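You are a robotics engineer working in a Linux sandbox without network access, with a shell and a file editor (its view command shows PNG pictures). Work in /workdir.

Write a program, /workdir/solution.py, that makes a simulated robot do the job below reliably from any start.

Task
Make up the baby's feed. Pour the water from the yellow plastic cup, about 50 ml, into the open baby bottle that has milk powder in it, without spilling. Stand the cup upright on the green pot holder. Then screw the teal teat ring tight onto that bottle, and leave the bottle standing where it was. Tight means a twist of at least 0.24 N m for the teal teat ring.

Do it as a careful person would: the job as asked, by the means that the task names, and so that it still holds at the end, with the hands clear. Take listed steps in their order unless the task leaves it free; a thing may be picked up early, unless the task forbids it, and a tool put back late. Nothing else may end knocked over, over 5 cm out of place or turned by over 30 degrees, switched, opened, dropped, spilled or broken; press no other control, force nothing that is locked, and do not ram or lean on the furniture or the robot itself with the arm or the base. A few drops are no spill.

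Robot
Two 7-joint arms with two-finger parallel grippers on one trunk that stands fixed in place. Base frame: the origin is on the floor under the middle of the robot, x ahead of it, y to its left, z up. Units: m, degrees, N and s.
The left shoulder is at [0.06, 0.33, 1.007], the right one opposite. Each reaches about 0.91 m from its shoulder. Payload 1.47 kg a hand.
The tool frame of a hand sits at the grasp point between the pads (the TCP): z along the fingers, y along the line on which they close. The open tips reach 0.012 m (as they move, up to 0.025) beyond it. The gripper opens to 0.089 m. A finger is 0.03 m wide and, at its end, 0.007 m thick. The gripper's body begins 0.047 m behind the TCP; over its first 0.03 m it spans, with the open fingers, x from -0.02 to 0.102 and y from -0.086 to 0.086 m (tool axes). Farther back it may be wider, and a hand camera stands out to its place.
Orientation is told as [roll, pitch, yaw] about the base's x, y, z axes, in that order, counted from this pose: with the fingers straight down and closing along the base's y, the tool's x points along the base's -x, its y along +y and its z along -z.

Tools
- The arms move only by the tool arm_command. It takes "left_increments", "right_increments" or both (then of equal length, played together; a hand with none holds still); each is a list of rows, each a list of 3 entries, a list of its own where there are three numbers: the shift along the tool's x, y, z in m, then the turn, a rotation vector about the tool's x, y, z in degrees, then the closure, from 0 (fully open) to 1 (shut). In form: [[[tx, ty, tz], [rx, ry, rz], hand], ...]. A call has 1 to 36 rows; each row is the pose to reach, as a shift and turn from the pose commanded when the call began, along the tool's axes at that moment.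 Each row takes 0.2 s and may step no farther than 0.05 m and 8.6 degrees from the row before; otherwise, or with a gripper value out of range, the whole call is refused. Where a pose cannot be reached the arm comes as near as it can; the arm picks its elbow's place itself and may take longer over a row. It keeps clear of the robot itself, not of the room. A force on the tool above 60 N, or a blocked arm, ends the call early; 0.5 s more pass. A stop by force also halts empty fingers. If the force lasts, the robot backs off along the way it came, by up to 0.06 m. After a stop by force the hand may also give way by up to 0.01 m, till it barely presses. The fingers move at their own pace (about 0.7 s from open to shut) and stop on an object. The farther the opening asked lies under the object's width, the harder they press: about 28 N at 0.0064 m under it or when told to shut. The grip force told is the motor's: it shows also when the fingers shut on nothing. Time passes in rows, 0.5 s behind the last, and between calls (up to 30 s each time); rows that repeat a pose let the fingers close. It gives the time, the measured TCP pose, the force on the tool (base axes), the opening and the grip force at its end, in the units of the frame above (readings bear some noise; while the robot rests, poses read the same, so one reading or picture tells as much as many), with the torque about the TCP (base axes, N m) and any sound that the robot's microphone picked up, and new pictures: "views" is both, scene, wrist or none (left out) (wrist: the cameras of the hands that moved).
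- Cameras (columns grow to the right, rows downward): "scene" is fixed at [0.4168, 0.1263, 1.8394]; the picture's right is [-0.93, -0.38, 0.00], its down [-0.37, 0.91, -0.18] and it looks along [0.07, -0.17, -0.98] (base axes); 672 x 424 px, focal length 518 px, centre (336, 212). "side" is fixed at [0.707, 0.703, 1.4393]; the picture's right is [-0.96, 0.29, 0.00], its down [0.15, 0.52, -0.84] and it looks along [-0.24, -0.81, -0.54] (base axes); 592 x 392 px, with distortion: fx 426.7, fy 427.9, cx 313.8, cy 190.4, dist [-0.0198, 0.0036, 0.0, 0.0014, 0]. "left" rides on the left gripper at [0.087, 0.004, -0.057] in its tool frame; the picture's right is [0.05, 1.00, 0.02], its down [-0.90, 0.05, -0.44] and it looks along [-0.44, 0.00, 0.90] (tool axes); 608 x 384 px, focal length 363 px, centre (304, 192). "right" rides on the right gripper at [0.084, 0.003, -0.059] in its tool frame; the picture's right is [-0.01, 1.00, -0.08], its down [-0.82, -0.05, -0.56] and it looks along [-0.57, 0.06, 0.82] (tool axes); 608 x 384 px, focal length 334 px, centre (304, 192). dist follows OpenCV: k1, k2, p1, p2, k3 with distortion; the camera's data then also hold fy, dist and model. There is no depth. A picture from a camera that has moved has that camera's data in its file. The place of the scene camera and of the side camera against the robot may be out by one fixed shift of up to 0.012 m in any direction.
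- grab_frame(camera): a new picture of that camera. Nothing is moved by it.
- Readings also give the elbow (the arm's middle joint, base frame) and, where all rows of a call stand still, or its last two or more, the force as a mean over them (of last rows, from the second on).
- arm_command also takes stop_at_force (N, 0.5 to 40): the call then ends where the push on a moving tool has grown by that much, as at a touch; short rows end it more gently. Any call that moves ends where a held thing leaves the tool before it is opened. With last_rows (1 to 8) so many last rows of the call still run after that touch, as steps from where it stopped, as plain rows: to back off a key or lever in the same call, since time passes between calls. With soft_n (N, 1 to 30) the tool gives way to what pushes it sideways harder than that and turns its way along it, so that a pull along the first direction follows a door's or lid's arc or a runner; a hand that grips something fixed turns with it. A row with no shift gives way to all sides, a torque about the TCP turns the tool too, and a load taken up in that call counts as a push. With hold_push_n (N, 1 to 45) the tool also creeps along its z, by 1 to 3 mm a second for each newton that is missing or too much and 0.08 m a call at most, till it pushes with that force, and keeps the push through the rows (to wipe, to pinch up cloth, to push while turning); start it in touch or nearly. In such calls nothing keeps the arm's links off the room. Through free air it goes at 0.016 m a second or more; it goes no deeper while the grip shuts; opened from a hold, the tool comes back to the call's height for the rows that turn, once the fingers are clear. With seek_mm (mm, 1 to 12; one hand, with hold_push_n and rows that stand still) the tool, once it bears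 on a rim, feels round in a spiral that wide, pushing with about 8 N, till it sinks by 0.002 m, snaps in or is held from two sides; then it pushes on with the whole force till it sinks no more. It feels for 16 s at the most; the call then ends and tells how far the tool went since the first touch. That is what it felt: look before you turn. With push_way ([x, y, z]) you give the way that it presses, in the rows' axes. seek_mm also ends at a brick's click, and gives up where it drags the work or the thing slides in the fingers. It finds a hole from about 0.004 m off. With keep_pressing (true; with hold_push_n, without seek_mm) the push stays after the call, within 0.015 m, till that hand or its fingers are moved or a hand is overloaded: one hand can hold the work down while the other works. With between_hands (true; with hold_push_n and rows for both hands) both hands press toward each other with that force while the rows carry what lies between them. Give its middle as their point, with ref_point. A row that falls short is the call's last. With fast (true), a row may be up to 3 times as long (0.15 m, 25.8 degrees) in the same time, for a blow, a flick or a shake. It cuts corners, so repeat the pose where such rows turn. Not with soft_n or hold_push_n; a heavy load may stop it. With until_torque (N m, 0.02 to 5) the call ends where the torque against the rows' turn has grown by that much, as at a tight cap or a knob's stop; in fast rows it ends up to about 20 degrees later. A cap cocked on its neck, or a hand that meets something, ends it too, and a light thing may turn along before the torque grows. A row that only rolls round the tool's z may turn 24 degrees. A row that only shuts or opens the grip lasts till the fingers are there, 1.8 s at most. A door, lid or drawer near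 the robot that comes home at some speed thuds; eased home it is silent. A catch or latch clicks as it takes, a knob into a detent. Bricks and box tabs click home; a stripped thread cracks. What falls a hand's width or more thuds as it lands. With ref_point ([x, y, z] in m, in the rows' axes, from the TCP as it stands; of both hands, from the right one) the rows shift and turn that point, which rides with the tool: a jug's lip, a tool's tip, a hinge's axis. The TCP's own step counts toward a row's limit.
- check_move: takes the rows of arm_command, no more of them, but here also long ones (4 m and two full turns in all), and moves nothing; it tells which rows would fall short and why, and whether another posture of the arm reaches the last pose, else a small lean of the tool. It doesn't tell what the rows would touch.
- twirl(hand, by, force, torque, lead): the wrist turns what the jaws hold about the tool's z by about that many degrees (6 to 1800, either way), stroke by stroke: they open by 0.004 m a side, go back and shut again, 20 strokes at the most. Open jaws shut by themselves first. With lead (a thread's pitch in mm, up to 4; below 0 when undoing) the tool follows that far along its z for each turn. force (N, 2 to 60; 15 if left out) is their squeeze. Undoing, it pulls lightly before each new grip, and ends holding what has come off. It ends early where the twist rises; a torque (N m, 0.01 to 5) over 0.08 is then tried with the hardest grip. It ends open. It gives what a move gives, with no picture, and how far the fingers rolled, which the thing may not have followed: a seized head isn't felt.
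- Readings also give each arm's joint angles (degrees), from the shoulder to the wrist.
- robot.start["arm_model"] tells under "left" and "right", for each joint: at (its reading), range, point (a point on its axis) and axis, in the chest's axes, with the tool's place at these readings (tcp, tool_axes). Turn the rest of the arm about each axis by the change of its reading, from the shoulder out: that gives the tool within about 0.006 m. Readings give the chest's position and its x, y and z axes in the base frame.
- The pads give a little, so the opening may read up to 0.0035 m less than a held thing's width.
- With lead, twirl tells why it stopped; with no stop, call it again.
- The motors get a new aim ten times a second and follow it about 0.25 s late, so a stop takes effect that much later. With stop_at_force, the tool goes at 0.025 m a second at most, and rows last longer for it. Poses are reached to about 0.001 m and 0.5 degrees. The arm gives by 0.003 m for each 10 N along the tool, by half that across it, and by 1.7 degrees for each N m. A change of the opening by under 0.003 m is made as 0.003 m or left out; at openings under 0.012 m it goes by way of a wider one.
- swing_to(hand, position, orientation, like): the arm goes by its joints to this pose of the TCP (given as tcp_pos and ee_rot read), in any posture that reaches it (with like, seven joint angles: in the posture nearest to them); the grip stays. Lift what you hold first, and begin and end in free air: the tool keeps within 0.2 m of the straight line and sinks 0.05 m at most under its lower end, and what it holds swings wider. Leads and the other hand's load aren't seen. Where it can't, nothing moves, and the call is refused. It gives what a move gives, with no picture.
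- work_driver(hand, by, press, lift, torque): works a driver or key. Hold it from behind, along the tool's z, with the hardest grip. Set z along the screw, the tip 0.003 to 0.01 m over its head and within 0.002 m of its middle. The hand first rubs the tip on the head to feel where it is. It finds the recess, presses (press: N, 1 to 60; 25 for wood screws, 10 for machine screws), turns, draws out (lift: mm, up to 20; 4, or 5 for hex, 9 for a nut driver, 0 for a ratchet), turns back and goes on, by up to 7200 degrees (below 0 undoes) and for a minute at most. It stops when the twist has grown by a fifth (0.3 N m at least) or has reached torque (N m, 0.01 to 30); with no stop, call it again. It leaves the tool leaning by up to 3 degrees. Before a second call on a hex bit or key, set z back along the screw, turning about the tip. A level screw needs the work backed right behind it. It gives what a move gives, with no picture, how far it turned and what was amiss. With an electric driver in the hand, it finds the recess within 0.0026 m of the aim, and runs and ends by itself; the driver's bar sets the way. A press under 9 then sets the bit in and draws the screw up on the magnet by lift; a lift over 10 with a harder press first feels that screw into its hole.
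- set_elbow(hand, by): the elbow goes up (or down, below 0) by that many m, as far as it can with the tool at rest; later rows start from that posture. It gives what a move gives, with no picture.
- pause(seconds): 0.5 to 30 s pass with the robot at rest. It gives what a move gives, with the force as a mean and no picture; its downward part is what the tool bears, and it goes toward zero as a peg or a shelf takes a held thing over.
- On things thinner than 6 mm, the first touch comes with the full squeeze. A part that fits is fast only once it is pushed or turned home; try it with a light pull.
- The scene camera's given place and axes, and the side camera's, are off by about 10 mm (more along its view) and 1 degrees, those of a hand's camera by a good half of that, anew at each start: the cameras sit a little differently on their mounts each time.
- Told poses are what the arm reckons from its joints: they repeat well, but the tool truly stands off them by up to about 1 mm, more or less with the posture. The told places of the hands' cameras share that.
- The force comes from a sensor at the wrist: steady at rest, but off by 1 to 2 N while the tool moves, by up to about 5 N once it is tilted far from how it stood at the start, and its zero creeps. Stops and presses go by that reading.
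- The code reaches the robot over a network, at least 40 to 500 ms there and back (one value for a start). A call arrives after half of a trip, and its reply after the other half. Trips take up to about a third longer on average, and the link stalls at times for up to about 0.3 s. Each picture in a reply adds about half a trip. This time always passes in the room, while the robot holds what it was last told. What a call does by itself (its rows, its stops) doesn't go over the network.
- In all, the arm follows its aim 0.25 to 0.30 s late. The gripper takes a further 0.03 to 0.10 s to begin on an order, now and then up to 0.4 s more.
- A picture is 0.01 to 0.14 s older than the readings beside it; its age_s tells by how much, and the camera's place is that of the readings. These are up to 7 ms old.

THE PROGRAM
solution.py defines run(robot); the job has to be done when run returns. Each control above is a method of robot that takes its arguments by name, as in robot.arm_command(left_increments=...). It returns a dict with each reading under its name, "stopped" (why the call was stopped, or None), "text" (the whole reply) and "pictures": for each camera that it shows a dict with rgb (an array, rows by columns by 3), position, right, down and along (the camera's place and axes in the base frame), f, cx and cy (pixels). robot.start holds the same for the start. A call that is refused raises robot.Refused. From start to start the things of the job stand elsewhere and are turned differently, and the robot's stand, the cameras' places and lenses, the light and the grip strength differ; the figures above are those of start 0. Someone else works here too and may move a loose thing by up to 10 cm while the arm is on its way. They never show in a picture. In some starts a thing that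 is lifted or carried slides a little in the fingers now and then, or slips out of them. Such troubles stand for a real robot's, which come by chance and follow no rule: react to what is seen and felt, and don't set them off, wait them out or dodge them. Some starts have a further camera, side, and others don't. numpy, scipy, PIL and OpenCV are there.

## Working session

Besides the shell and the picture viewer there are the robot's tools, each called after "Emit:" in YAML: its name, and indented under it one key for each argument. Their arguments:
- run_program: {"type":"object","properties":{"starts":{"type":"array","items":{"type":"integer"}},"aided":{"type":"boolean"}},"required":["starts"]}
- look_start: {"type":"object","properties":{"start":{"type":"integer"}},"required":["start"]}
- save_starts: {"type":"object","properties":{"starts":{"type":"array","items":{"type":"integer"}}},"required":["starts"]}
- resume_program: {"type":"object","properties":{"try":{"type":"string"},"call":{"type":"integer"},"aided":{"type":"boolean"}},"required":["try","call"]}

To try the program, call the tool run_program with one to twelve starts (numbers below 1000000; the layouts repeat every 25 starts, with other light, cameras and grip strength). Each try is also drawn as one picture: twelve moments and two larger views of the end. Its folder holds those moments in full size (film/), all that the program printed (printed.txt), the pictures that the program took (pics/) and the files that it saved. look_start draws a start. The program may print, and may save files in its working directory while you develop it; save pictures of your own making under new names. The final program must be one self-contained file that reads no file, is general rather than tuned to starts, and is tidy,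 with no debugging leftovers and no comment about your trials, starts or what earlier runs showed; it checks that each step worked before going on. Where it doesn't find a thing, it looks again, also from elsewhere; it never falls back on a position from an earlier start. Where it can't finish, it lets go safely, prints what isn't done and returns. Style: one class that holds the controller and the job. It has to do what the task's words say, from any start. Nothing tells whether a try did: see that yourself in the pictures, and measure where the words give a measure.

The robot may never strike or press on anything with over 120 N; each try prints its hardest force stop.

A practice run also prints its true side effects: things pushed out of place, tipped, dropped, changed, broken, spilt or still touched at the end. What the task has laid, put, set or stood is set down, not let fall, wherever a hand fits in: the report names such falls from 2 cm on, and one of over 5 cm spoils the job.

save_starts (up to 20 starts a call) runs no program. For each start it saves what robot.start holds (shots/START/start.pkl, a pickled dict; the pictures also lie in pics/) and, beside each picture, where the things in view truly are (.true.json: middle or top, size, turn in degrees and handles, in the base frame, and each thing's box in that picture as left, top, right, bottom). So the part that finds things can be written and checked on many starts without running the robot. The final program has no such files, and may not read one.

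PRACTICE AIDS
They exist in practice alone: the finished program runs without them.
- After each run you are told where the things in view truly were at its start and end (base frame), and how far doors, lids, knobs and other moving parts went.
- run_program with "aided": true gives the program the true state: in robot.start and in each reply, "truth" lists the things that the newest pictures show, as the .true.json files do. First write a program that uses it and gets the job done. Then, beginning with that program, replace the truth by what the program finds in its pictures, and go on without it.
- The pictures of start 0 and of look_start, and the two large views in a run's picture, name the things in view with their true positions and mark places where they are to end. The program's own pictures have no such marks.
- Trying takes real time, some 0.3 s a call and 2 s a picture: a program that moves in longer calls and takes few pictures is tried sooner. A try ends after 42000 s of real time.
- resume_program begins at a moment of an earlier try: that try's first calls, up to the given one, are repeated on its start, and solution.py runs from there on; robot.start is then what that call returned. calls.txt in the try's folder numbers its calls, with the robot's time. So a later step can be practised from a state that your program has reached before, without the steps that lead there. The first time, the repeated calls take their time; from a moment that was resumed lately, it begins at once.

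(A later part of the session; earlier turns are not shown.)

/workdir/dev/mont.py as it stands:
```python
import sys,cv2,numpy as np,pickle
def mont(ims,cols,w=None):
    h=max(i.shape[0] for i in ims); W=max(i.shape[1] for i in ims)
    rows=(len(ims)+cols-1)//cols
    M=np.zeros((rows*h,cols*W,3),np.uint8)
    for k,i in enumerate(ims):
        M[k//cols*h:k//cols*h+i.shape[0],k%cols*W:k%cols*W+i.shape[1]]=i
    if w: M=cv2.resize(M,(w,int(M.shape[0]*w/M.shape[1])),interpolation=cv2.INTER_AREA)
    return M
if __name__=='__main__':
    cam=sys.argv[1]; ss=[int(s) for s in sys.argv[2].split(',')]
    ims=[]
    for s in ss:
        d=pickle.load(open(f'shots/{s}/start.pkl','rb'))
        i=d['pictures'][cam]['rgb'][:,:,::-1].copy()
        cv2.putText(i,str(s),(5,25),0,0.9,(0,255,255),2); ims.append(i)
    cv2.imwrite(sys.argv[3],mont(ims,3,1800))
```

View /workdir/dev/m1.png

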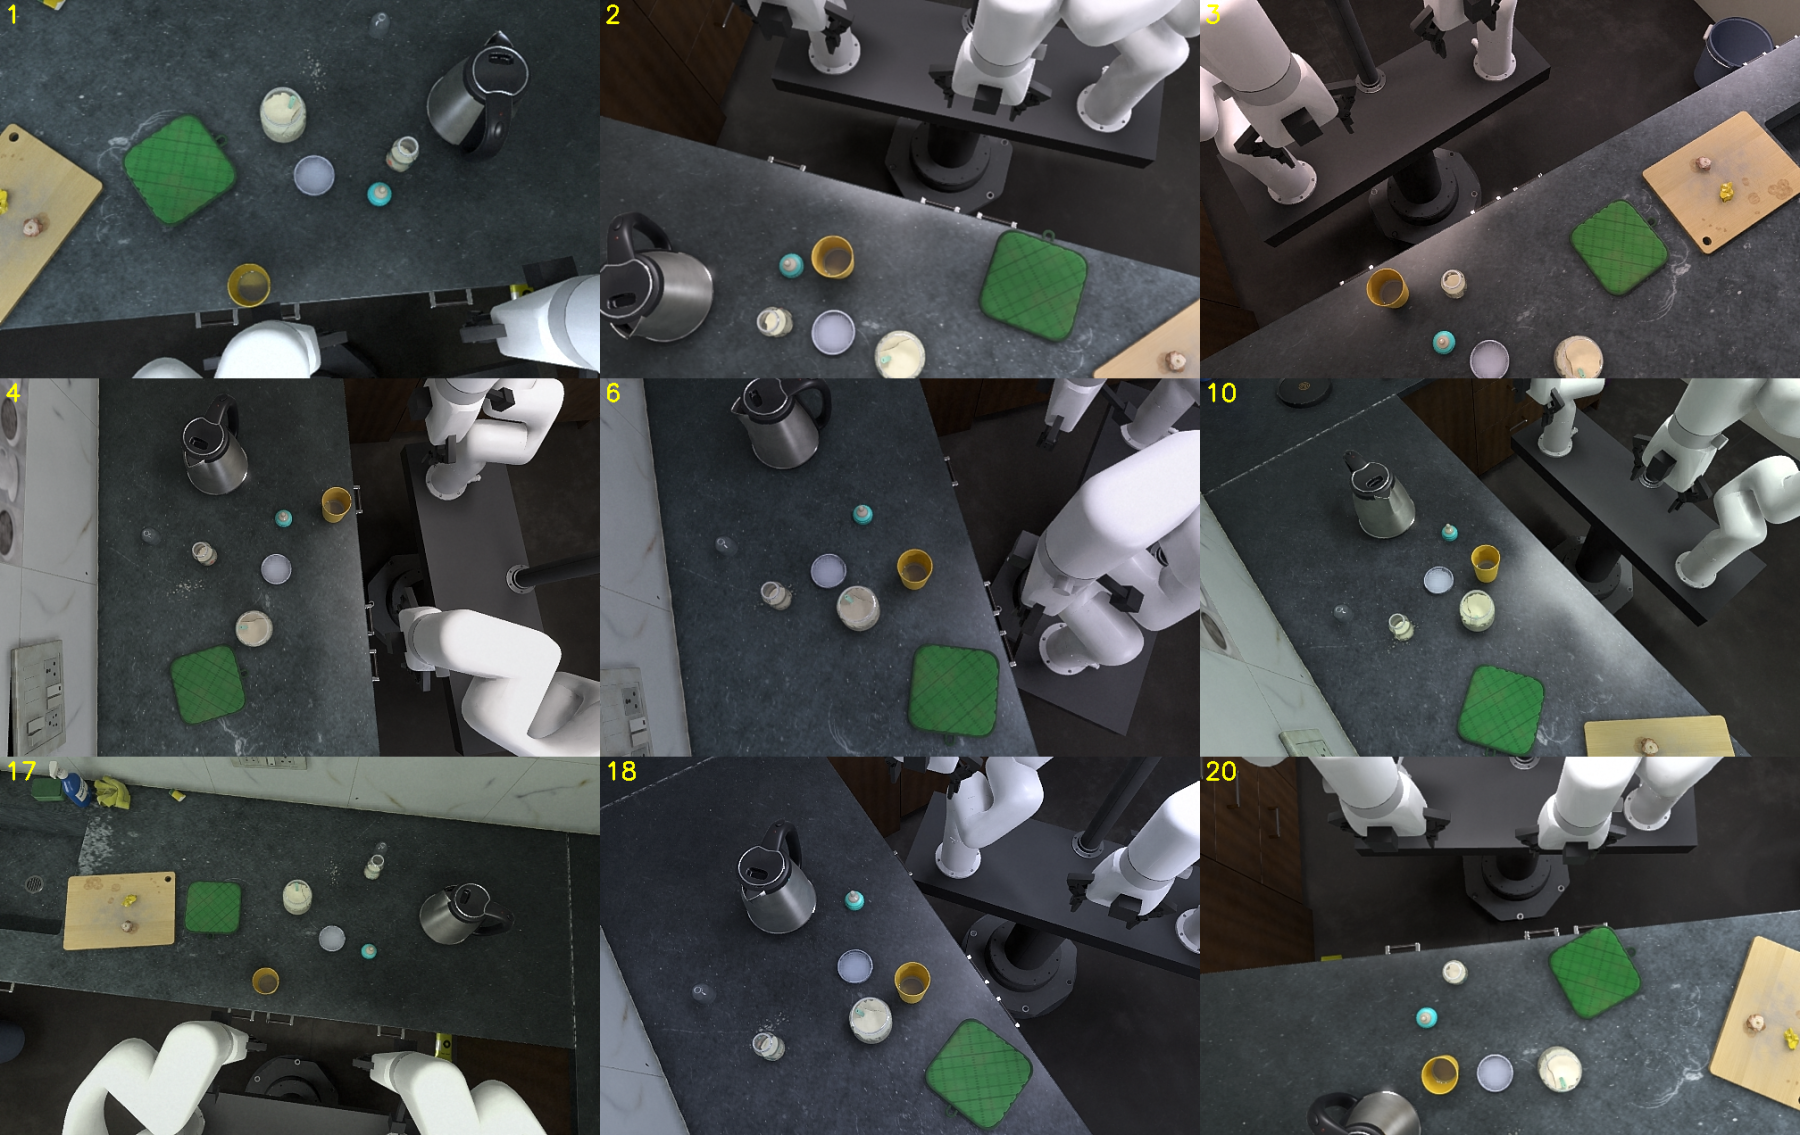

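View /workdir/dev/m2.png

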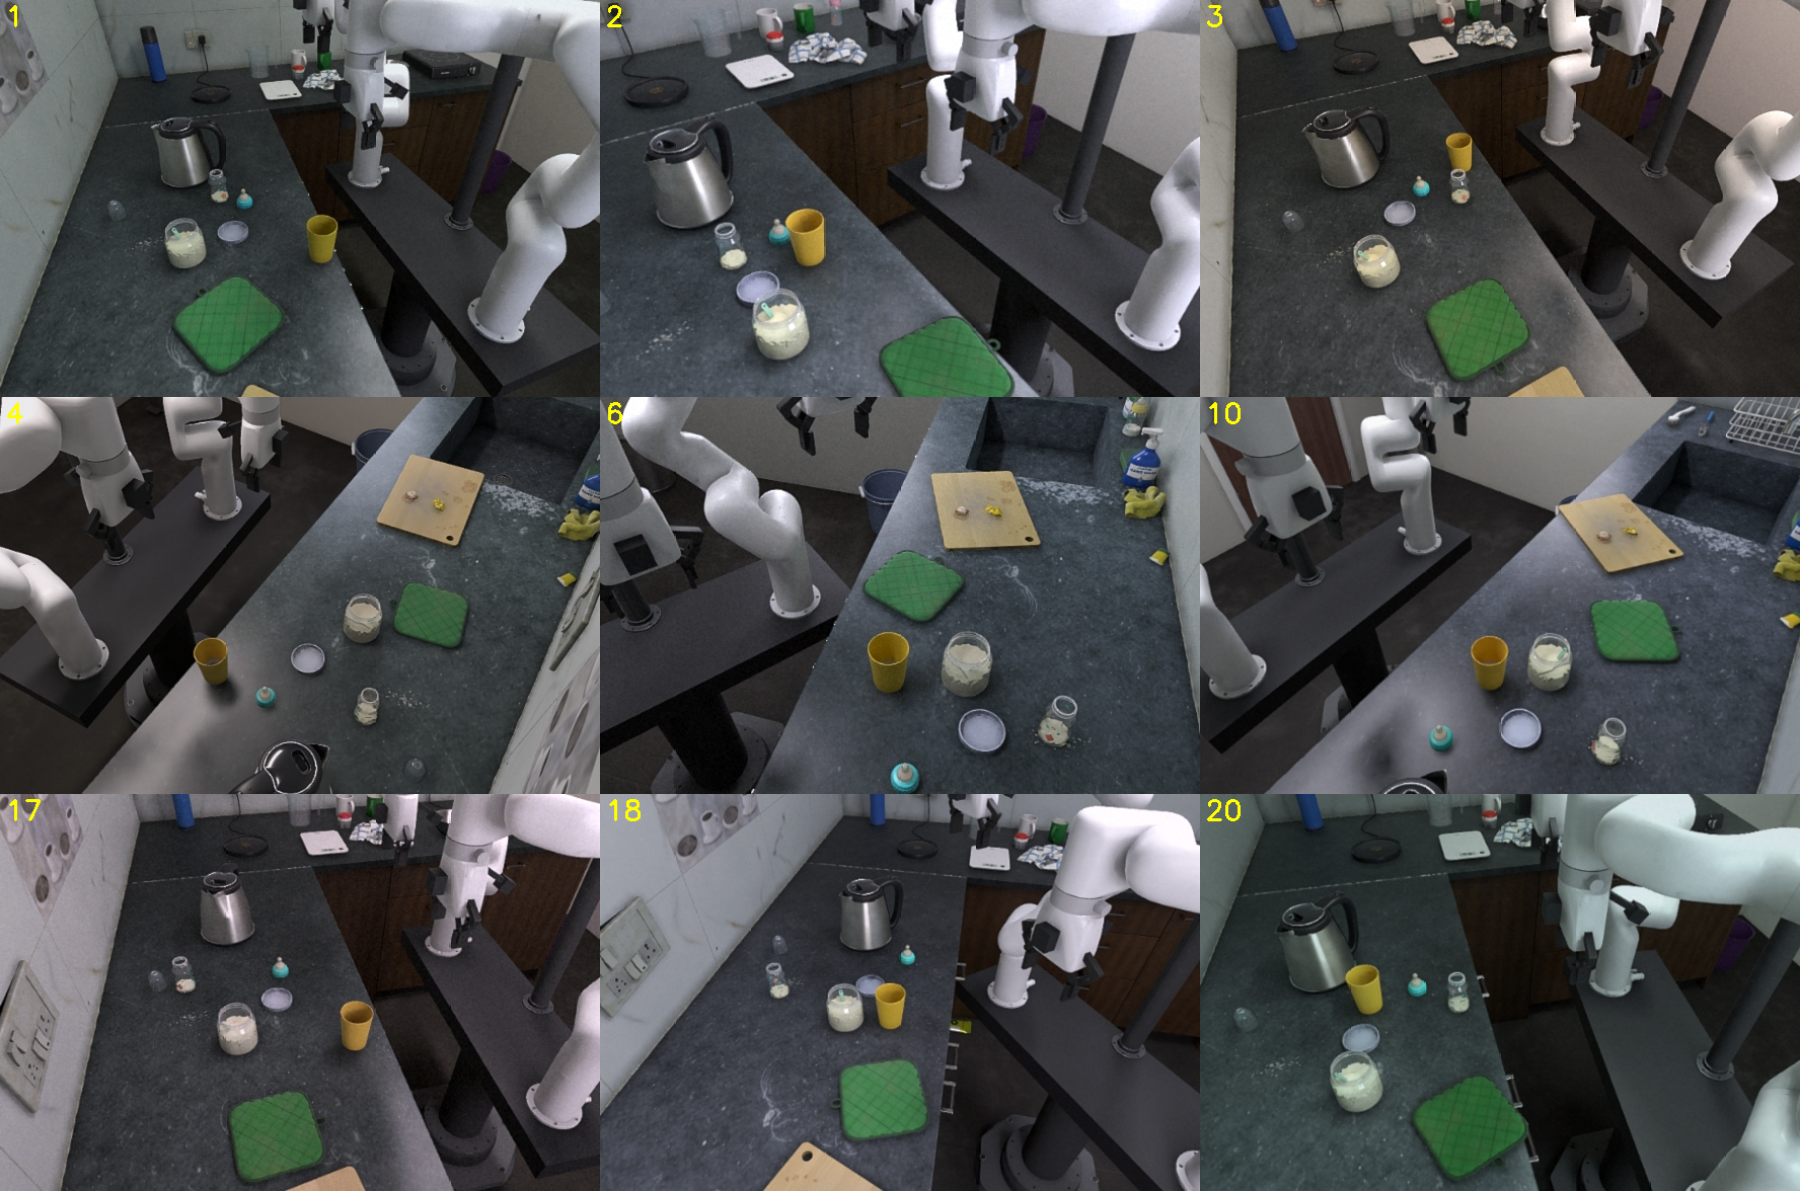

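```bash
cd /workdir && cat > dev/base0.py <<'E'
import numpy as np, pickle, time
from scipy.spatial.transform import Rotation as Rot
DOWN=np.diag([-1.,1,-1])
def rz(a): return Rot.from_euler('z',a,degrees=True).as_matrix()
def ry(a): return Rot.from_euler('y',a,degrees=True).as_matrix()
def about(ax,a): return Rot.from_rotvec(np.asarray(ax,float)*np.radians(a)).as_matrix()
def aim(yaw,dip):
    "fingers point along heading yaw, dip deg under the horizon, camera on top"
    return rz(yaw)@ry(dip)@np.array([[0,0,1.],[0,-1,0],[1,0,0]])
class B:
    def __init__(s,robot):
        s.r=robot; s.last=robot.start; s.cl={'left':0.,'right':0.}; s.shots=[]; s.T={}
        s.note(robot.start)
    def note(s,rep):
        if 'left_tcp_pos' in rep: s.last=rep
        for t in rep.get('truth',[]) or []: s.T[t['name']]=t
        return rep
    def pose(s,h):
        return np.array(s.last[h+'_tcp_pos']),Rot.from_euler('xyz',s.last[h+'_ee_rot'],degrees=True).as_matrix()@DOWN
    def rows(s,h,poses):
        p0,R0=s.pose(h)
        return [[(R0.T@(p-p0)).tolist(),Rot.from_matrix(R0.T@R).as_rotvec(degrees=True).tolist(),s.cl[h]] for p,R in poses]
    def line(s,a,b,step=0.03,turn=7):
        rv=Rot.from_matrix(a[1].T@b[1]).as_rotvec()
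        n=int(max(1,np.ceil(max(np.linalg.norm(b[0]-a[0])/step,np.degrees(np.linalg.norm(rv))/turn))))
        return [(a[0]+(b[0]-a[0])*k/n,a[1]@Rot.from_rotvec(rv*k/n).as_matrix()) for k in range(1,n+1)]
    def follow(s,h,poses,**kw):
        while poses:
            p0,R0=s.pose(h); n=0
            while n<min(36,len(poses)) and Rot.from_matrix(R0.T@poses[n][1]).magnitude()<2.0: n+=1
            rep=s.note(s.r.arm_command(**{h+'_increments':s.rows(h,poses[:n])},**kw)); poses=poses[n:]
            if rep['stopped']: print('STOP',rep['stopped']); break
        return rep
    def go(s,h,p,R=None,step=0.03,turn=7,**kw):
        a=s.pose(h); R=a[1] if R is None else R
        return s.follow(h,s.line(a,(np.array(p,float),R),step,turn),**kw)
    def swing(s,h,p,R,like=None):
        kw={} if like is None else {'like':list(map(float,like))}
        return s.note(s.r.swing_to(hand=h,position=list(map(float,p)),orientation=Rot.from_matrix(R@DOWN).as_euler('xyz',degrees=True).tolist(),**kw))
    def grip(s,h,c,n=1):
        s.cl[h]=c
        return s.note(s.r.arm_command(**{h+'_increments':[[[0,0,0],[0,0,0],c]]*n}))
    def shot(s,cam,tag=''):
        rep=s.r.grab_frame(camera=cam); s.note(rep); p=dict(rep['pictures'][cam]); p['cam']=cam; p['tag']=tag
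        p['truth']=rep.get('truth'); p['read']={k:v for k,v in s.last.items() if k not in('pictures','truth','text','arm_model')}
        s.shots.append(p); return rep
    def show(s,h,tag=''):
        L=s.last; print(tag,L['time_s'],*[L[h+k] for k in('_tcp_pos','_ee_rot','_joint angles','_force','_ft_torque','_grip_width','_grasp_force')])
    def save(s): pickle.dump(s.shots,open('shots.pkl','wb'))
E
cat > dev/e1.py <<'E'
def run(robot):
    b=B(robot)
    print(robot.start.get('truth'))
    print([k for k in dir(robot) if not k.startswith('_')])
    h='right'
    bo=np.array(b.T['baby bottle']['centre']); cu=np.array(b.T['plastic cup']['centre']); ri=np.array(b.T['teal teat ring']['centre'])
    rep=b.swing('left',[0.40,0.35,1.2],aim(0,80),[0,-20,0,60,0,70,0]); print(rep['text'])
    rep=b.swing(h,[0.42,-0.22,1.12],aim(20,75),[20,-20,0,60,0,70,0]); b.show(h)
    rep=b.shot(h); print(rep.keys(), rep['text'])
    rep=b.go(h,ri+[0,0,0.12],aim(20,90)); print(rep['text'], rep.keys()); b.shot(h)
    rep=b.go(h,bo+[0,0,0.14],aim(20,90)); b.show(h); b.shot(h)
    rep=b.go(h,bo+[0,0,0.14],aim(110,90)); b.show(h); b.shot(h)
    rep=b.go(h,ri+[-0.1,-0.05,0.2],aim(20,60)); b.show(h)
    R=aim(15,30)
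    rep=b.go(h,ri-R[:,2]*0.2+[0,0,.05],R); b.show(h); b.shot(h)
    print(robot.check_move(right_increments=[[[0,0,0.3],[0,0,0],0],[[0,0,0.9],[0,0,0],0]]))
    R=aim(30,20)
    rep=b.go(h,cu-R[:,2]*0.1+[0,0,0.01],R); b.show(h); b.shot(h); b.shot('side'); b.shot('scene')
    b.save()
E
cat dev/base0.py dev/e1.py > solution.py
```

```text
(no output)
```

Emit:
run_program:
  starts: [0]
  aided: true

```text
start 0: the program ran to its end; ended at 21 s after 17 calls; force stops 0; side effects: none; picture: runs/003_start0/film.png
truly, at the start (base frame, m): plastic cup middle [0.481, -0.121, 0.904], turned 179.0 degrees; baby bottle middle [0.619, -0.03, 0.9], turned 118.0 degrees; pot holder middle [0.645, 0.214, 0.86], turned 109.0 degrees; teal teat ring middle [0.537, -0.205, 0.881], turned -100.0 degrees
truly, at the end (base frame, m): plastic cup middle [0.481, -0.121, 0.904], turned 179.0 degrees; baby bottle middle [0.619, -0.03, 0.9], turned 118.0 degrees; pot holder middle [0.645, 0.214, 0.86], turned 109.0 degrees; teal teat ring middle [0.537, -0.205, 0.881], turned -100.0 degrees; jar lid middle [0.689, -0.093, 0.861], turned -32.0 degrees; kettle lid middle [0.721, -0.459, 1.038], turned to -0.0 degrees (shut 0.0, open 80.0); electric kettle middle [0.705, -0.481, 0.95], turned -125.0 degrees; onion end middle [0.583, 0.543, 0.872], turned -43.0 degrees; lemon peel middle [0.659, 0.51, 0.872], turned -88.0 degrees
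truly, parts that move: kettle lid turns from 0 (shut) to 80 (open) degrees: -0 at the start, -0 to -0 on the way, -0 at the end
est position', 'chest axes', 'truth', 'pictures'])
 10.9 [0.6188, -0.0303, 1.0405] [0.1, -0.2, -160.0] [4.3, 44.1, 49.9, 52.4, -32.3, 95.0, 21.7] [-0.1, -0.4, 0.2] [0.06, -0.02, 0.0] 0.0887 0.1
 14.9 [0.6184, -0.0292, 1.0386] [0.1, -0.2, -70.0] [0.2, 47.8, 61.5, 52.9, -41.3, 97.1, -64.8] [-0.2, 0.1, 0.2] [-0.01, -0.02, 0.0] 0.0887 0.0
 18.4 [0.4366, -0.2555, 1.0808] [-0.2, 30.0, -160.2] [-124.6, 52.3, 145.9, 142.8, -35.6, 56.0, 18.7] [0.1, -0.2, -0.2] [0.0, 0.02, 0.03] 0.0887 0.0
 20.0 [0.3777, -0.2503, 1.0369] [0.3, 56.8, -164.1] [-147.5, 79.4, 149.1, 177.7, -59.1, 28.5, 34.0] [0.4, -0.1, 0.0] [-0.03, 0.06, 0.05] 0.0887 0.1
{'stopped': None, 'text': 'right hand would fall short: row 2 (row 2: the arm is stretched; short by 0.279 m and 0.0 degrees; no clear posture reaches the last pose from here)', 'right hand would fall short': 'row 2 (row 2: the arm is stretched; short by 0.279 m and 0.0 degrees; no clear posture reaches the last pose from here)', 'truth': [{'name': 'plastic cup', 'centre': [0.481, -0.121, 0.904], 'size': [0.074, 0.072, 0.1], 'yaw': 179.0, 'tilt': 0, 'foot_top_z': [0.854, 0.954]}, {'name': 'baby bottle', 'centre': [0.619, -0.03, 0.9], 'size': [0.053, 0.053, 0.092], 'yaw': 118.0, 'tilt': 0, 'foot_top_z': [0.854, 0.946]}, {'name': 'pot holder', 'centre': [0.645, 0.214, 0.86], 'size': [0.179, 0.198, 0.012], 'yaw': 109.0, 'tilt': 0, 'foot_top_z': [0.853, 0.866]}, {'name': 'teal teat ring', 'centre': [0.537, -0.205, 0.881], 'size': [0.046, 0.046, 0.054], 'yaw': -100.0, 'tilt': 0, 'foot_top_z': [0.854, 0.908]}, {'name': 'jar lid', 'centre': [0.689, -0.093, 0.861], 'size': [0.082, 0.082, 0.014], 'yaw': -32.0, 'tilt': 180, 'foot_top_z':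 [0.854, 0.867]}, {'name': 'kettle lid', 'centre': [0.721, -0.459, 1.038], 'moves': 'turns', 'axis': [0.82, -0.57, 0.0], 'pivot': [0.699, -0.489, 1.04], 'now': -0.0, 'shut_open': [0.0, 80.0]}, {'name': 'electric kettle', 'centre': [0.705, -0.481, 0.95], 'size': [0.22, 0.164, 0.193], 'yaw': -125.0, 'tilt': 0, 'foot_top_z': [0.854, 1.047], 'handles': [[0.65, -0.56, 0.959]]}, {'name': 'onion end', 'centre': [0.583, 0.543, 0.872], 'size': [0.039, 0.037, 0.012], 'yaw': -43.0, 'tilt': 0, 'foot_top_z': [0.866, 0.878]}, {'name': 'lemon peel', 'centre': [0.659, 0.51, 0.872], 'size': [0.056, 0.034, 0.013], 'yaw': -88.0, 'tilt': 0, 'foot_top_z': [0.866, 0.879]}], 'pictures': {}}
 20.9 [0.3781, -0.2505, 1.0369] [0.3, 56.6, -164.1] [-147.4, 79.3, 149.1, 177.6, -59.0, 28.7, 33.9] [0.4, 0.0, 0.1] [-0.04, 0.07, 0.04] 0.0887 0.1
```

```bash
cd /workdir && ls -R runs/003_start0 | head -50; cut -c1-400 runs/003_start0/printed.txt | head -80; cut -c1-250 runs/003_start0/calls.txt
```

```text
runs/003_start0:
calls.txt
film
film.png
pics
printed.txt
shots.pkl
solution.py

runs/003_start0/film:
00_0s.png
01_0s.png
02_6s.png
03_6s.png
04_15s.png
05_15s.png
06_20s.png
07_20s.png
08_21s.png
09_21s.png
10_21s.png
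11_21s.png

runs/003_start0/pics:
000_left.json
000_left.png
000_right.json
000_right.png
000_scene.json
000_scene.png
000_side.json
000_side.png
004_right.json
004_right.png
006_right.json
006_right.png
008_right.json
008_right.png
011_right.json
011_right.png
015_right.json
015_right.png
018_right.json
018_right.png
019_side.json
019_side.png
020_scene.json
020_scene.png
[{'name': 'plastic cup', 'centre': [0.481, -0.121, 0.904], 'size': [0.074, 0.072, 0.1], 'yaw': 179.0, 'tilt': 0, 'foot_top_z': [0.854, 0.954]}, {'name': 'baby bottle', 'centre': [0.619, -0.03, 0.9], 'size': [0.053, 0.053, 0.092], 'yaw': 118.0, 'tilt': 0, 'foot_top_z': [0.854, 0.946]}, {'name': 'pot holder', 'centre': [0.645, 0.214, 0.86], 'size': [0.179, 0.198, 0.012], 'yaw': 109.0, 'tilt': 0, 'fo
['Refused', 'start']
time_s: 3.1
left_tcp_pos: [0.3998, 0.3499, 1.2]
left_ee_rot: [0.1, 10.1, 180.0]
left_force: [-0.2, -0.1, 0.0]
left_ft_torque: [0.01, -0.02, 0.01]
left_grip_width: 0.0887
left_grasp_force: 0.0
left_joint angles: [-38.7, -32.9, 20.9, 108.0, 14.7, 93.3, -18.0]
left_elbow: [-0.02, 0.2417, 1.2799]
right_tcp_pos: [0.3327, -0.2072, 1.1769]
right_ee_rot: [0.0, 0.0, -0.1]
right_force: [0.0, -0.2, -0.1]
right_ft_torque: [0.03, 0.0, 0.0]
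right_grip_width: 0.0887
right_grasp_force: 0.0
right_joint angles: [67.0, -35.1, -25.3, 109.1, -14.7, 103.0, -137.4]
right_elbow: [0.0299, -0.458, 1.2739]
chest position: [-0.0, 0.0001, 1.007]
chest axes: [[1.0, 0.0, 0.0], [0.0, 1.0, 0.0], [0.0, 0.0, 1.0]]
 6.0 [0.4207, -0.2203, 1.1196] [-0.1, 15.0, -160.1] [-33.7, -40.4, 33.1, 123.8, 27.6, 78.2, -27.3] [0.0, 0.0, 0.2] [-0.02, 0.01, 0.01] 0.0887 0.2
dict_keys(['stopped', 'text', 'taken', 'truth', 'pictures']) taken
time_s: 8.1
left_tcp_pos: [0.3997, 0.3498, 1.2001]
left_ee_rot: [0.1, 10.1, 179.9]
left_force: [-0.2, 0.1, 0.1]
left_ft_torque: [-0.02, -0.01, 0.01]
left_grip_width: 0.0887
left_grasp_force: 0.1
left_joint angles: [-38.6, -32.9, 20.8, 108.0, 14.7, 93.3, -18.0]
left_elbow: [-0.02, 0.2417, 1.2799]
right_tcp_pos: [0.5369, -0.2053, 1.0012]
right_ee_rot: [0.0, 0.2, -160.0]
right_force: [0.2, -0.5, -0.1]
right_ft_torque: [0.05, 0.02, 0.0]
right_grip_width: 0.0887
right_grasp_force: 0.1
right_joint angles: [-44.5, 6.3, 61.7, 107.6, -6.0, 69.4, -0.8]
right_elbow: [0.133, -0.3371, 1.295]
right joints allow a turn about the tool's z of: [170.0, -210.0]
chest position: [-0.0, 0.0, 1.007]
chest axes: [[1.0, 0.0001, 0.0], [-0.0001, 1.0, 0.0001], [0.0, -0.0001, 1.0]] dict_keys(['stopped', 'text', 'time_s', 'left_tcp_pos', 'left_ee_rot', 'left_force', 'left_ft_torque', 'left_grip_width', 'left_grasp_force', 'left_joint angles', 'left_elbow', 'right_tcp_pos', 'right_ee_rot', 'right_force', 'right_ft_torque', 'right_grip_width', 'right_grasp_force', 'right_joint angles', 'right_elbow', 
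 10.9 [0.6188, -0.0303, 1.0405] [0.1, -0.2, -160.0] [4.3, 44.1, 49.9, 52.4, -32.3, 95.0, 21.7] [-0.1, -0.4, 0.2] [0.06, -0.02, 0.0] 0.0887 0.1
 14.9 [0.6184, -0.0292, 1.0386] [0.1, -0.2, -70.0] [0.2, 47.8, 61.5, 52.9, -41.3, 97.1, -64.8] [-0.2, 0.1, 0.2] [-0.01, -0.02, 0.0] 0.0887 0.0
 18.4 [0.4366, -0.2555, 1.0808] [-0.2, 30.0, -160.2] [-124.6, 52.3, 145.9, 142.8, -35.6, 56.0, 18.7] [0.1, -0.2, -0.2] [0.0, 0.02, 0.03] 0.0887 0.0
 20.0 [0.3777, -0.2503, 1.0369] [0.3, 56.8, -164.1] [-147.5, 79.4, 149.1, 177.7, -59.1, 28.5, 34.0] [0.4, -0.1, 0.0] [-0.03, 0.06, 0.05] 0.0887 0.1
{'stopped': None, 'text': 'right hand would fall short: row 2 (row 2: the arm is stretched; short by 0.279 m and 0.0 degrees; no clear posture reaches the last pose from here)', 'right hand would fall short': 'row 2 (row 2: the arm is stretched; short by 0.279 m and 0.0 degrees; no clear posture reaches the last pose from here)', 'truth': [{'name': 'plastic cup', 'centre': [0.481, -0.121, 0.904], 
 20.9 [0.3781, -0.2505, 1.0369] [0.3, 56.6, -164.1] [-147.4, 79.3, 149.1, 177.6, -59.0, 28.7, 33.9] [0.4, 0.0, 0.1] [-0.04, 0.07, 0.04] 0.0887 0.1
1 3.1 s swing_to
2 6.0 s swing_to
3 6.1 s grab_frame
4 8.1 s arm_command
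5 8.1 s grab_frame
6 10.9 s arm_command
7 10.9 s grab_frame
8 14.9 s arm_command
9 15.0 s grab_frame
10 18.4 s arm_command
11 20.0 s arm_command
12 20.0 s grab_frame
13 20.1 s check_move
14 20.9 s arm_command
15 20.9 s grab_frame
16 21.0 s grab_frame
17 21.1 s grab_frame
```

```bash
cd /workdir && python3 -c "
import sys; sys.path.insert(0,'dev')
from mont import mont
import cv2
d='runs/003_start0/pics/'
cv2.imwrite('dev/m1.png',mont([cv2.imread(d+n+'.png') for n in ['004_right','006_right','008_right','011_right','015_right','019_side']],3))
"
```

```text
(no output)
```

View /workdir/dev/m1.png

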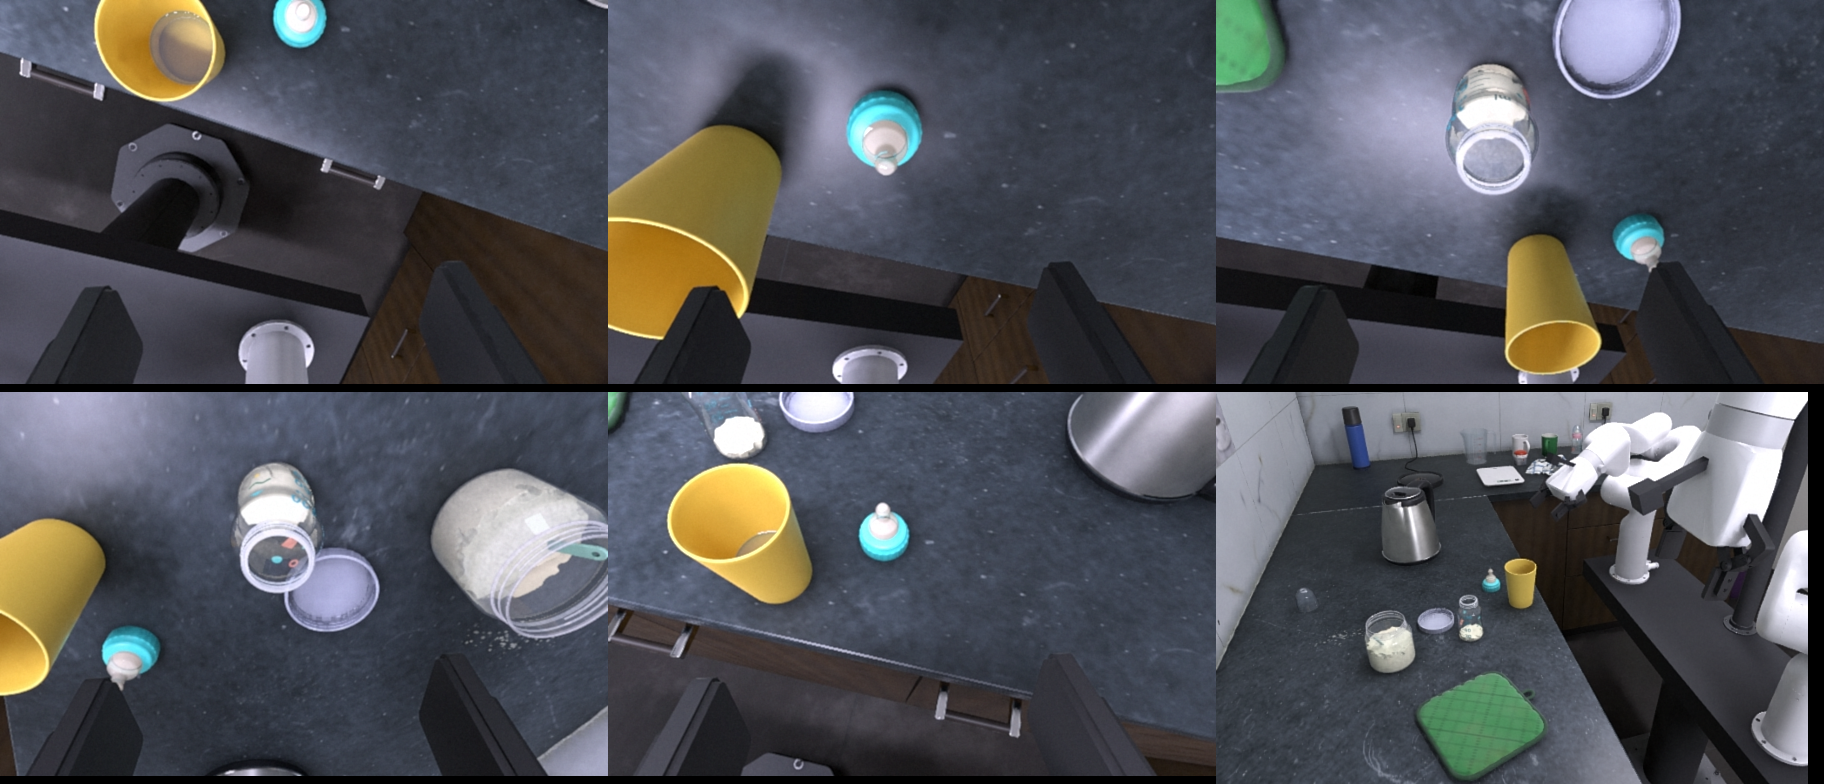

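```bash
cd /workdir && cat > dev/kin0.py <<'E'
import numpy as np
from scipy.spatial.transform import Rotation as Rot
class Kin:
    def __init__(s,start,h):
        m=start['arm_model'][h]; C=np.array(start['chest axes']).T; c=np.array(start['chest position'])
        s.at=np.radians(m['at']); s.pt=np.array(m['point'])@C.T+c; s.ax=np.array(m['axis'])@C.T; s.ax/=np.linalg.norm(s.ax,axis=1)[:,None]
        s.tcp=C@m['tcp']+c; s.R=C@np.array(m['tool_axes']).T; s.lim=np.radians(m['range'])
        s.K=np.array([np.cross(np.eye(3),a) for a in s.ax]); s.K2=s.K@s.K
    def fk(s,q):
        q=np.atleast_2d(q); n=len(q); R=np.tile(np.eye(3),(n,1,1)); t=np.zeros((n,3)); P=[];A=[]
        d=q-s.at
        for j in range(7):
            p=R@s.pt[j]+t; P.append(p); A.append(R@s.ax[j])
            R=R@(np.eye(3)+np.sin(d[:,j,None,None])*s.K[j]+(1-np.cos(d[:,j,None,None]))*s.K2[j]); t=p-R@s.pt[j]
        return R@s.tcp+t,R@s.R,np.stack(P,1),np.stack(A,1)
    def ik(s,q,p,R,it=8):
        q=np.atleast_2d(q).copy()
        for _ in range(it):
            tp,tR,P,A=s.fk(q)
            e=np.concatenate([p-tp,Rot.from_matrix(R@tR.transpose(0,2,1)).as_rotvec()*0.3],1)
            J=np.concatenate([np.cross(A,tp[:,None]-P),A*0.3],2)
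            dq=(J@np.linalg.solve(J.transpose(0,2,1)@J+1e-5*np.eye(6),e[...,None]))[...,0]
            dq*=np.minimum(1,0.3/(np.abs(dq).max(1,keepdims=True)+1e-9))
            q=np.clip(q+dq,s.lim[:,0],s.lim[:,1])
        return q,np.linalg.norm(e,axis=1)
E
cat > dev/t1.py <<'E'
import sys; sys.path.insert(0,'dev')
from base0 import *; from kin0 import *
np.set_printoptions(precision=1,suppress=True,linewidth=200)
st=pickle.load(open('shots/0/start.pkl','rb')); k=Kin(st,'right')
Q=np.radians([[-33.7,-40.4,33.1,123.8,27.6,78.2,-27.3],[-44.5,6.3,61.7,107.6,-6,69.4,-0.8],[4.3,44.1,49.9,52.4,-32.3,95,21.7],[0.2, 47.8, 61.5, 52.9, -41.3, 97.1, -64.8],[-124.6,52.3,145.9,142.8,-35.6,56,18.7],[-147.5, 79.4, 149.1, 177.7, -59.1, 28.5, 34.0]])
p,R,_,_=k.fk(Q); print(p*1000)
for i in range(5):
    q=Q[i]
    for pp,RR in B.line(None,(p[i],R[i]),(p[i+1],R[i+1]),0.01,2): q,e=k.ik(q,pp,RR)
    print(np.degrees(q[0]),np.degrees(Q[i+1]))
E
python3 dev/t1.py
```

```text
[[ 420.2 -220.3 1119.5]
 [ 536.3 -205.7 1001. ]
 [ 618.6  -30.3 1040.4]
 [ 618.9  -30.4 1038.6]
 [ 436.4 -255.1 1080.9]
 [ 377.6 -249.7 1037.5]]
[-46.5   6.8  64.  107.6  -6.6  69.5  -0.4] [-44.5   6.3  61.7 107.6  -6.   69.4  -0.8]
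[  4.3  44.1  49.9  52.4 -32.3  95.   21.7] [  4.3  44.1  49.9  52.4 -32.3  95.   21.7]
[  0.   48.1  62.3  52.8 -41.9  97.3 -64.6] [  0.2  47.8  61.5  52.9 -41.3  97.1 -64.8]
[-125.8   51.7  146.6  142.9  -34.5   55.4   17.8] [-124.6   52.3  145.9  142.8  -35.6   56.    18.7]
[-148.3   79.   149.8  177.9  -57.9   27.7   33.2] [-147.5   79.4  149.1  177.7  -59.1   28.5   34. ]
```

```bash
cd /workdir && cat > dev/e2.py <<'E'
def run(robot):
    b=B(robot); Z=np.array([0,0,1.])
    def foot(n): t=b.T[n]; return np.array([*t['centre'][:2],t['foot_top_z'][0]])
    def tr(tag=''):
        print(tag,[{k:v for k,v in b.T[n].items() if k not in('box','name','size')} for n in('plastic cup','baby bottle')])
    bo,cu,ri,pot=[foot(n) for n in('baby bottle','plastic cup','teal teat ring','pot holder')]
    h='left'; R=aim(-47,25)
    g=cu+Z*0.06
    b.swing('right',[0.50,-0.40,1.2],aim(0,70),[0,0,0,60,0,70,0]); b.show('right')
    b.swing(h,g-R[:,2]*0.06+Z*0.12,R,[47,0,0,110,0,30,0]); b.show(h)
    b.go(h,g-R[:,2]*0.06); b.show(h); b.shot(h)
    b.go(h,g,step=0.015); b.show(h); b.shot(h)
    b.grip(h,1-0.062/0.0887); b.show(h); b.shot(h); tr()
    b.note(robot.pause(seconds=1)); b.show(h)
    b.go(h,g+Z*0.12); b.shot(h); tr()
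    b.note(robot.pause(seconds=1)); b.show(h)
    # pour toward the hand's left
    head=np.array([np.cos(np.radians(-40)),np.sin(np.radians(-40)),0]); d=np.cross(Z,head); R=aim(-40,25)
    lip=d*0.036+Z*0.04
    def at(tilt,up,back):
        Q=about(np.cross(Z,d),tilt); L=bo+Z*(0.092+up)-d*back
        return L-Q@lip,Q@R
    b.go(h,*at(0,0.12,0.02)); b.show(h)
    b.follow(h,[at(t,0.12-0.105*t/55,0.02-0.014*t/55) for t in np.linspace(5,55,11)]); b.show(h)
    Rr=aim(100,35); c=bo+Z*0.09; look=Rr@np.array([-0.5,0,0.86]); pr=c-look*0.2-Rr@np.array([0.085,0,-0.058])
    Rr=aim(95,10); look=Rr@np.array([-0.5,0,0.86]); pr=c-look*0.22-Rr@np.array([0.085,0,-0.058])
    b.swing('right',pr+Z*0.1,Rr); b.go('right',pr); b.show('right')
    t0=55
    for t in (60,64,68,71,74,77,80,83,86,90,95,105):
        rep=b.follow(h,[at(x,np.interp(x,[55,70],[0.015,0.010]),0.006) for x in np.linspace(t0,t,7)[1:]]); t0=t
        b.shot('right',t); b.shot('left',t); b.note(robot.pause(seconds=1)); b.show(h,t); tr()
    print(rep['text'])
    b.shot('side')
    b.follow(h,[at(t,np.interp(t,[0,55,70],[0.12,0.015,0.01]),np.interp(t,[0,55],[0.02,0.006])) for t in np.linspace(100,0,18)]); b.show(h)
    b.shot('right')
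    R=aim(-15,25)
    b.go(h,pot+Z*0.18,R); b.go(h,pot+Z*0.085); b.show(h)
    rep=b.go(h,pot+Z*0.06,stop_at_force=3); print(rep['text']); b.shot(h); tr()
    b.grip(h,0); p,R=b.pose(h); b.go(h,p-R[:,2]*0.07); b.go(h,p-R[:,2]*0.07+Z*0.12); b.shot('side'); tr()
    b.save()
E
cat dev/base0.py dev/e2.py > solution.py
```

```text
(no output)
```

Emit:
run_program:
  starts: [0]
  aided: true

```text
start 0: the program ran to its end; ended at 82 s after 75 calls; force stops 0; side effects: spilled 5 ml or g; something was spilt; picture: runs/004_start0/film.png
truly, at the start (base frame, m): plastic cup middle [0.481, -0.121, 0.904], turned 179.0 degrees; baby bottle middle [0.619, -0.03, 0.9], turned 118.0 degrees; pot holder middle [0.645, 0.214, 0.86], turned 109.0 degrees; teal teat ring middle [0.537, -0.205, 0.881], turned -100.0 degrees
truly, at the end (base frame, m): plastic cup middle [0.649, 0.212, 0.914], turned -149.0 degrees; baby bottle middle [0.619, -0.03, 0.9], turned 118.0 degrees; pot holder middle [0.645, 0.213, 0.86], turned 109.0 degrees; jar lid middle [0.689, -0.093, 0.861], turned -32.0 degrees; teal teat ring middle [0.537, -0.205, 0.881], turned -100.0 degrees; milk powder jar middle [0.788, 0.002, 0.901], turned -38.0 degrees; measuring scoop middle [0.803, 0.016, 0.894], turned -129.0 degrees; kettle lid middle [0.725, -0.463, 1.038], turned to -0.0 degrees (shut 0.0, open 80.0); electric kettle middle [0.709, -0.485, 0.95], turned -125.0 degrees; onion end middle [0.583, 0.543, 0.872], turned -43.0 degrees; baby bottle hood middle [0.982, -0.248, 0.879], turned -91.0 degrees; chopping board middle [0.645, 0.545, 0.86], turned -112.0 degrees
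truly, parts that move: kettle lid turns from 0 (shut) to 80 (open) degrees: -0 at the start, -0 to -0 on the way, -0 at the end
ime_s: 65.5
left_tcp_pos: [0.5964, -0.0572, 1.0011]
left_ee_rot: [96.6, -13.6, -155.8]
left_force: [-0.4, 0.2, 0.3]
left_ft_torque: [0.08, 0.08, 0.0]
left_grip_width: 0.0683
left_grasp_force: 23.9
left_joint angles: [-14.8, 58.2, 44.1, 108.5, -58.7, -54.7, 101.1]
left_elbow: [0.329, 0.3637, 1.129]
right_tcp_pos: [0.63, -0.1534, 0.992]
right_ee_rot: [0.1, 79.9, -84.9]
right_force: [0.1, -0.3, -0.1]
right_ft_torque: [-0.01, 0.01, 0.05]
right_grip_width: 0.0887
right_grasp_force: 0.0
right_joint angles: [-46.2, 48.9, 56.1, 93.7, 44.2, 69.5, -115.8]
right_elbow: [0.258, -0.4728, 1.177]
left joints allow a turn about the tool's z of: [340.0, -230.0]
chest position: [-0.0001, 0.0001, 1.007]
chest axes: [[1.0, 0.0, 0.0001], [0.0, 1.0, 0.0], [-0.0001, 0.0, 1.0]]
 71.7 [0.5828, -0.0728, 1.0269] [0.5, 64.7, 140.4] [33.3, 15.0, 1.4, 125.0, -11.5, -25.0, 8.0] [-0.1, 0.3, -0.3] [-0.03, 0.04, -0.04] 0.0683 23.8
 75.7 [0.6447, 0.2136, 0.9386] [0.0, 65.1, 164.9] [15.8, 19.7, -9.5, 139.3, -12.6, -44.8, 8.5] [0.0, 0.8, -0.9] [-0.08, -0.01, -0.1] 0.0683 23.0
STOP stopped in row 1 (left hand): the force on the tool changed by as much as was asked; the commanded pose now lies on the row's line, as far along as the tool got
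time_s: 77.4
left_tcp_pos: [0.6457, 0.2139, 0.9235]
left_ee_rot: [0.1, 65.0, 165.0]
left_force: [0.3, 0.6, -0.5]
left_ft_torque: [-0.05, 0.05, -0.08]
left_grip_width: 0.0683
left_grasp_force: 23.2
left_joint angles: [18.0, 22.7, -12.1, 138.7, -12.8, -47.2, 9.6]
left_elbow: [0.216, 0.2911, 1.2571]
right_tcp_pos: [0.6299, -0.1534, 0.9921]
right_ee_rot: [0.1, 79.9, -84.9]
right_force: [0.2, -0.1, -0.3]
right_ft_torque: [0.0, 0.01, 0.05]
right_grip_width: 0.0887
right_grasp_force: 0.0
right_joint angles: [-46.2, 48.9, 56.1, 93.8, 44.2, 69.5, -115.8]
right_elbow: [0.258, -0.4731, 1.1771]
left joints allow a turn about the tool's z of: [300.0, -300.0]
chest position: [-0.0, 0.0001, 1.007]
chest axes: [[1.0, 0.0, 0.0], [0.0, 1.0, 0.0], [0.0, 0.0, 1.0]]
stopped in row 1 (left hand): the force on the tool changed by as much as was asked; the commanded pose now lies on the row's line, as far along as the tool got
 [{'centre': [0.65, 0.212, 0.914], 'yaw': -149.0, 'tilt': 1, 'foot_top_z': [0.864, 0.965]}, {'centre': [0.619, -0.03, 0.9], 'yaw': 118.0, 'tilt': 0, 'foot_top_z': [0.854, 0.946]}]
 [{'centre': [0.649, 0.212, 0.914], 'yaw': -149.0, 'tilt': 1, 'foot_top_z': [0.863, 0.965]}, {'centre': [0.619, -0.03, 0.9], 'yaw': 118.0, 'tilt': 0, 'foot_top_z': [0.854, 0.946]}]
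```

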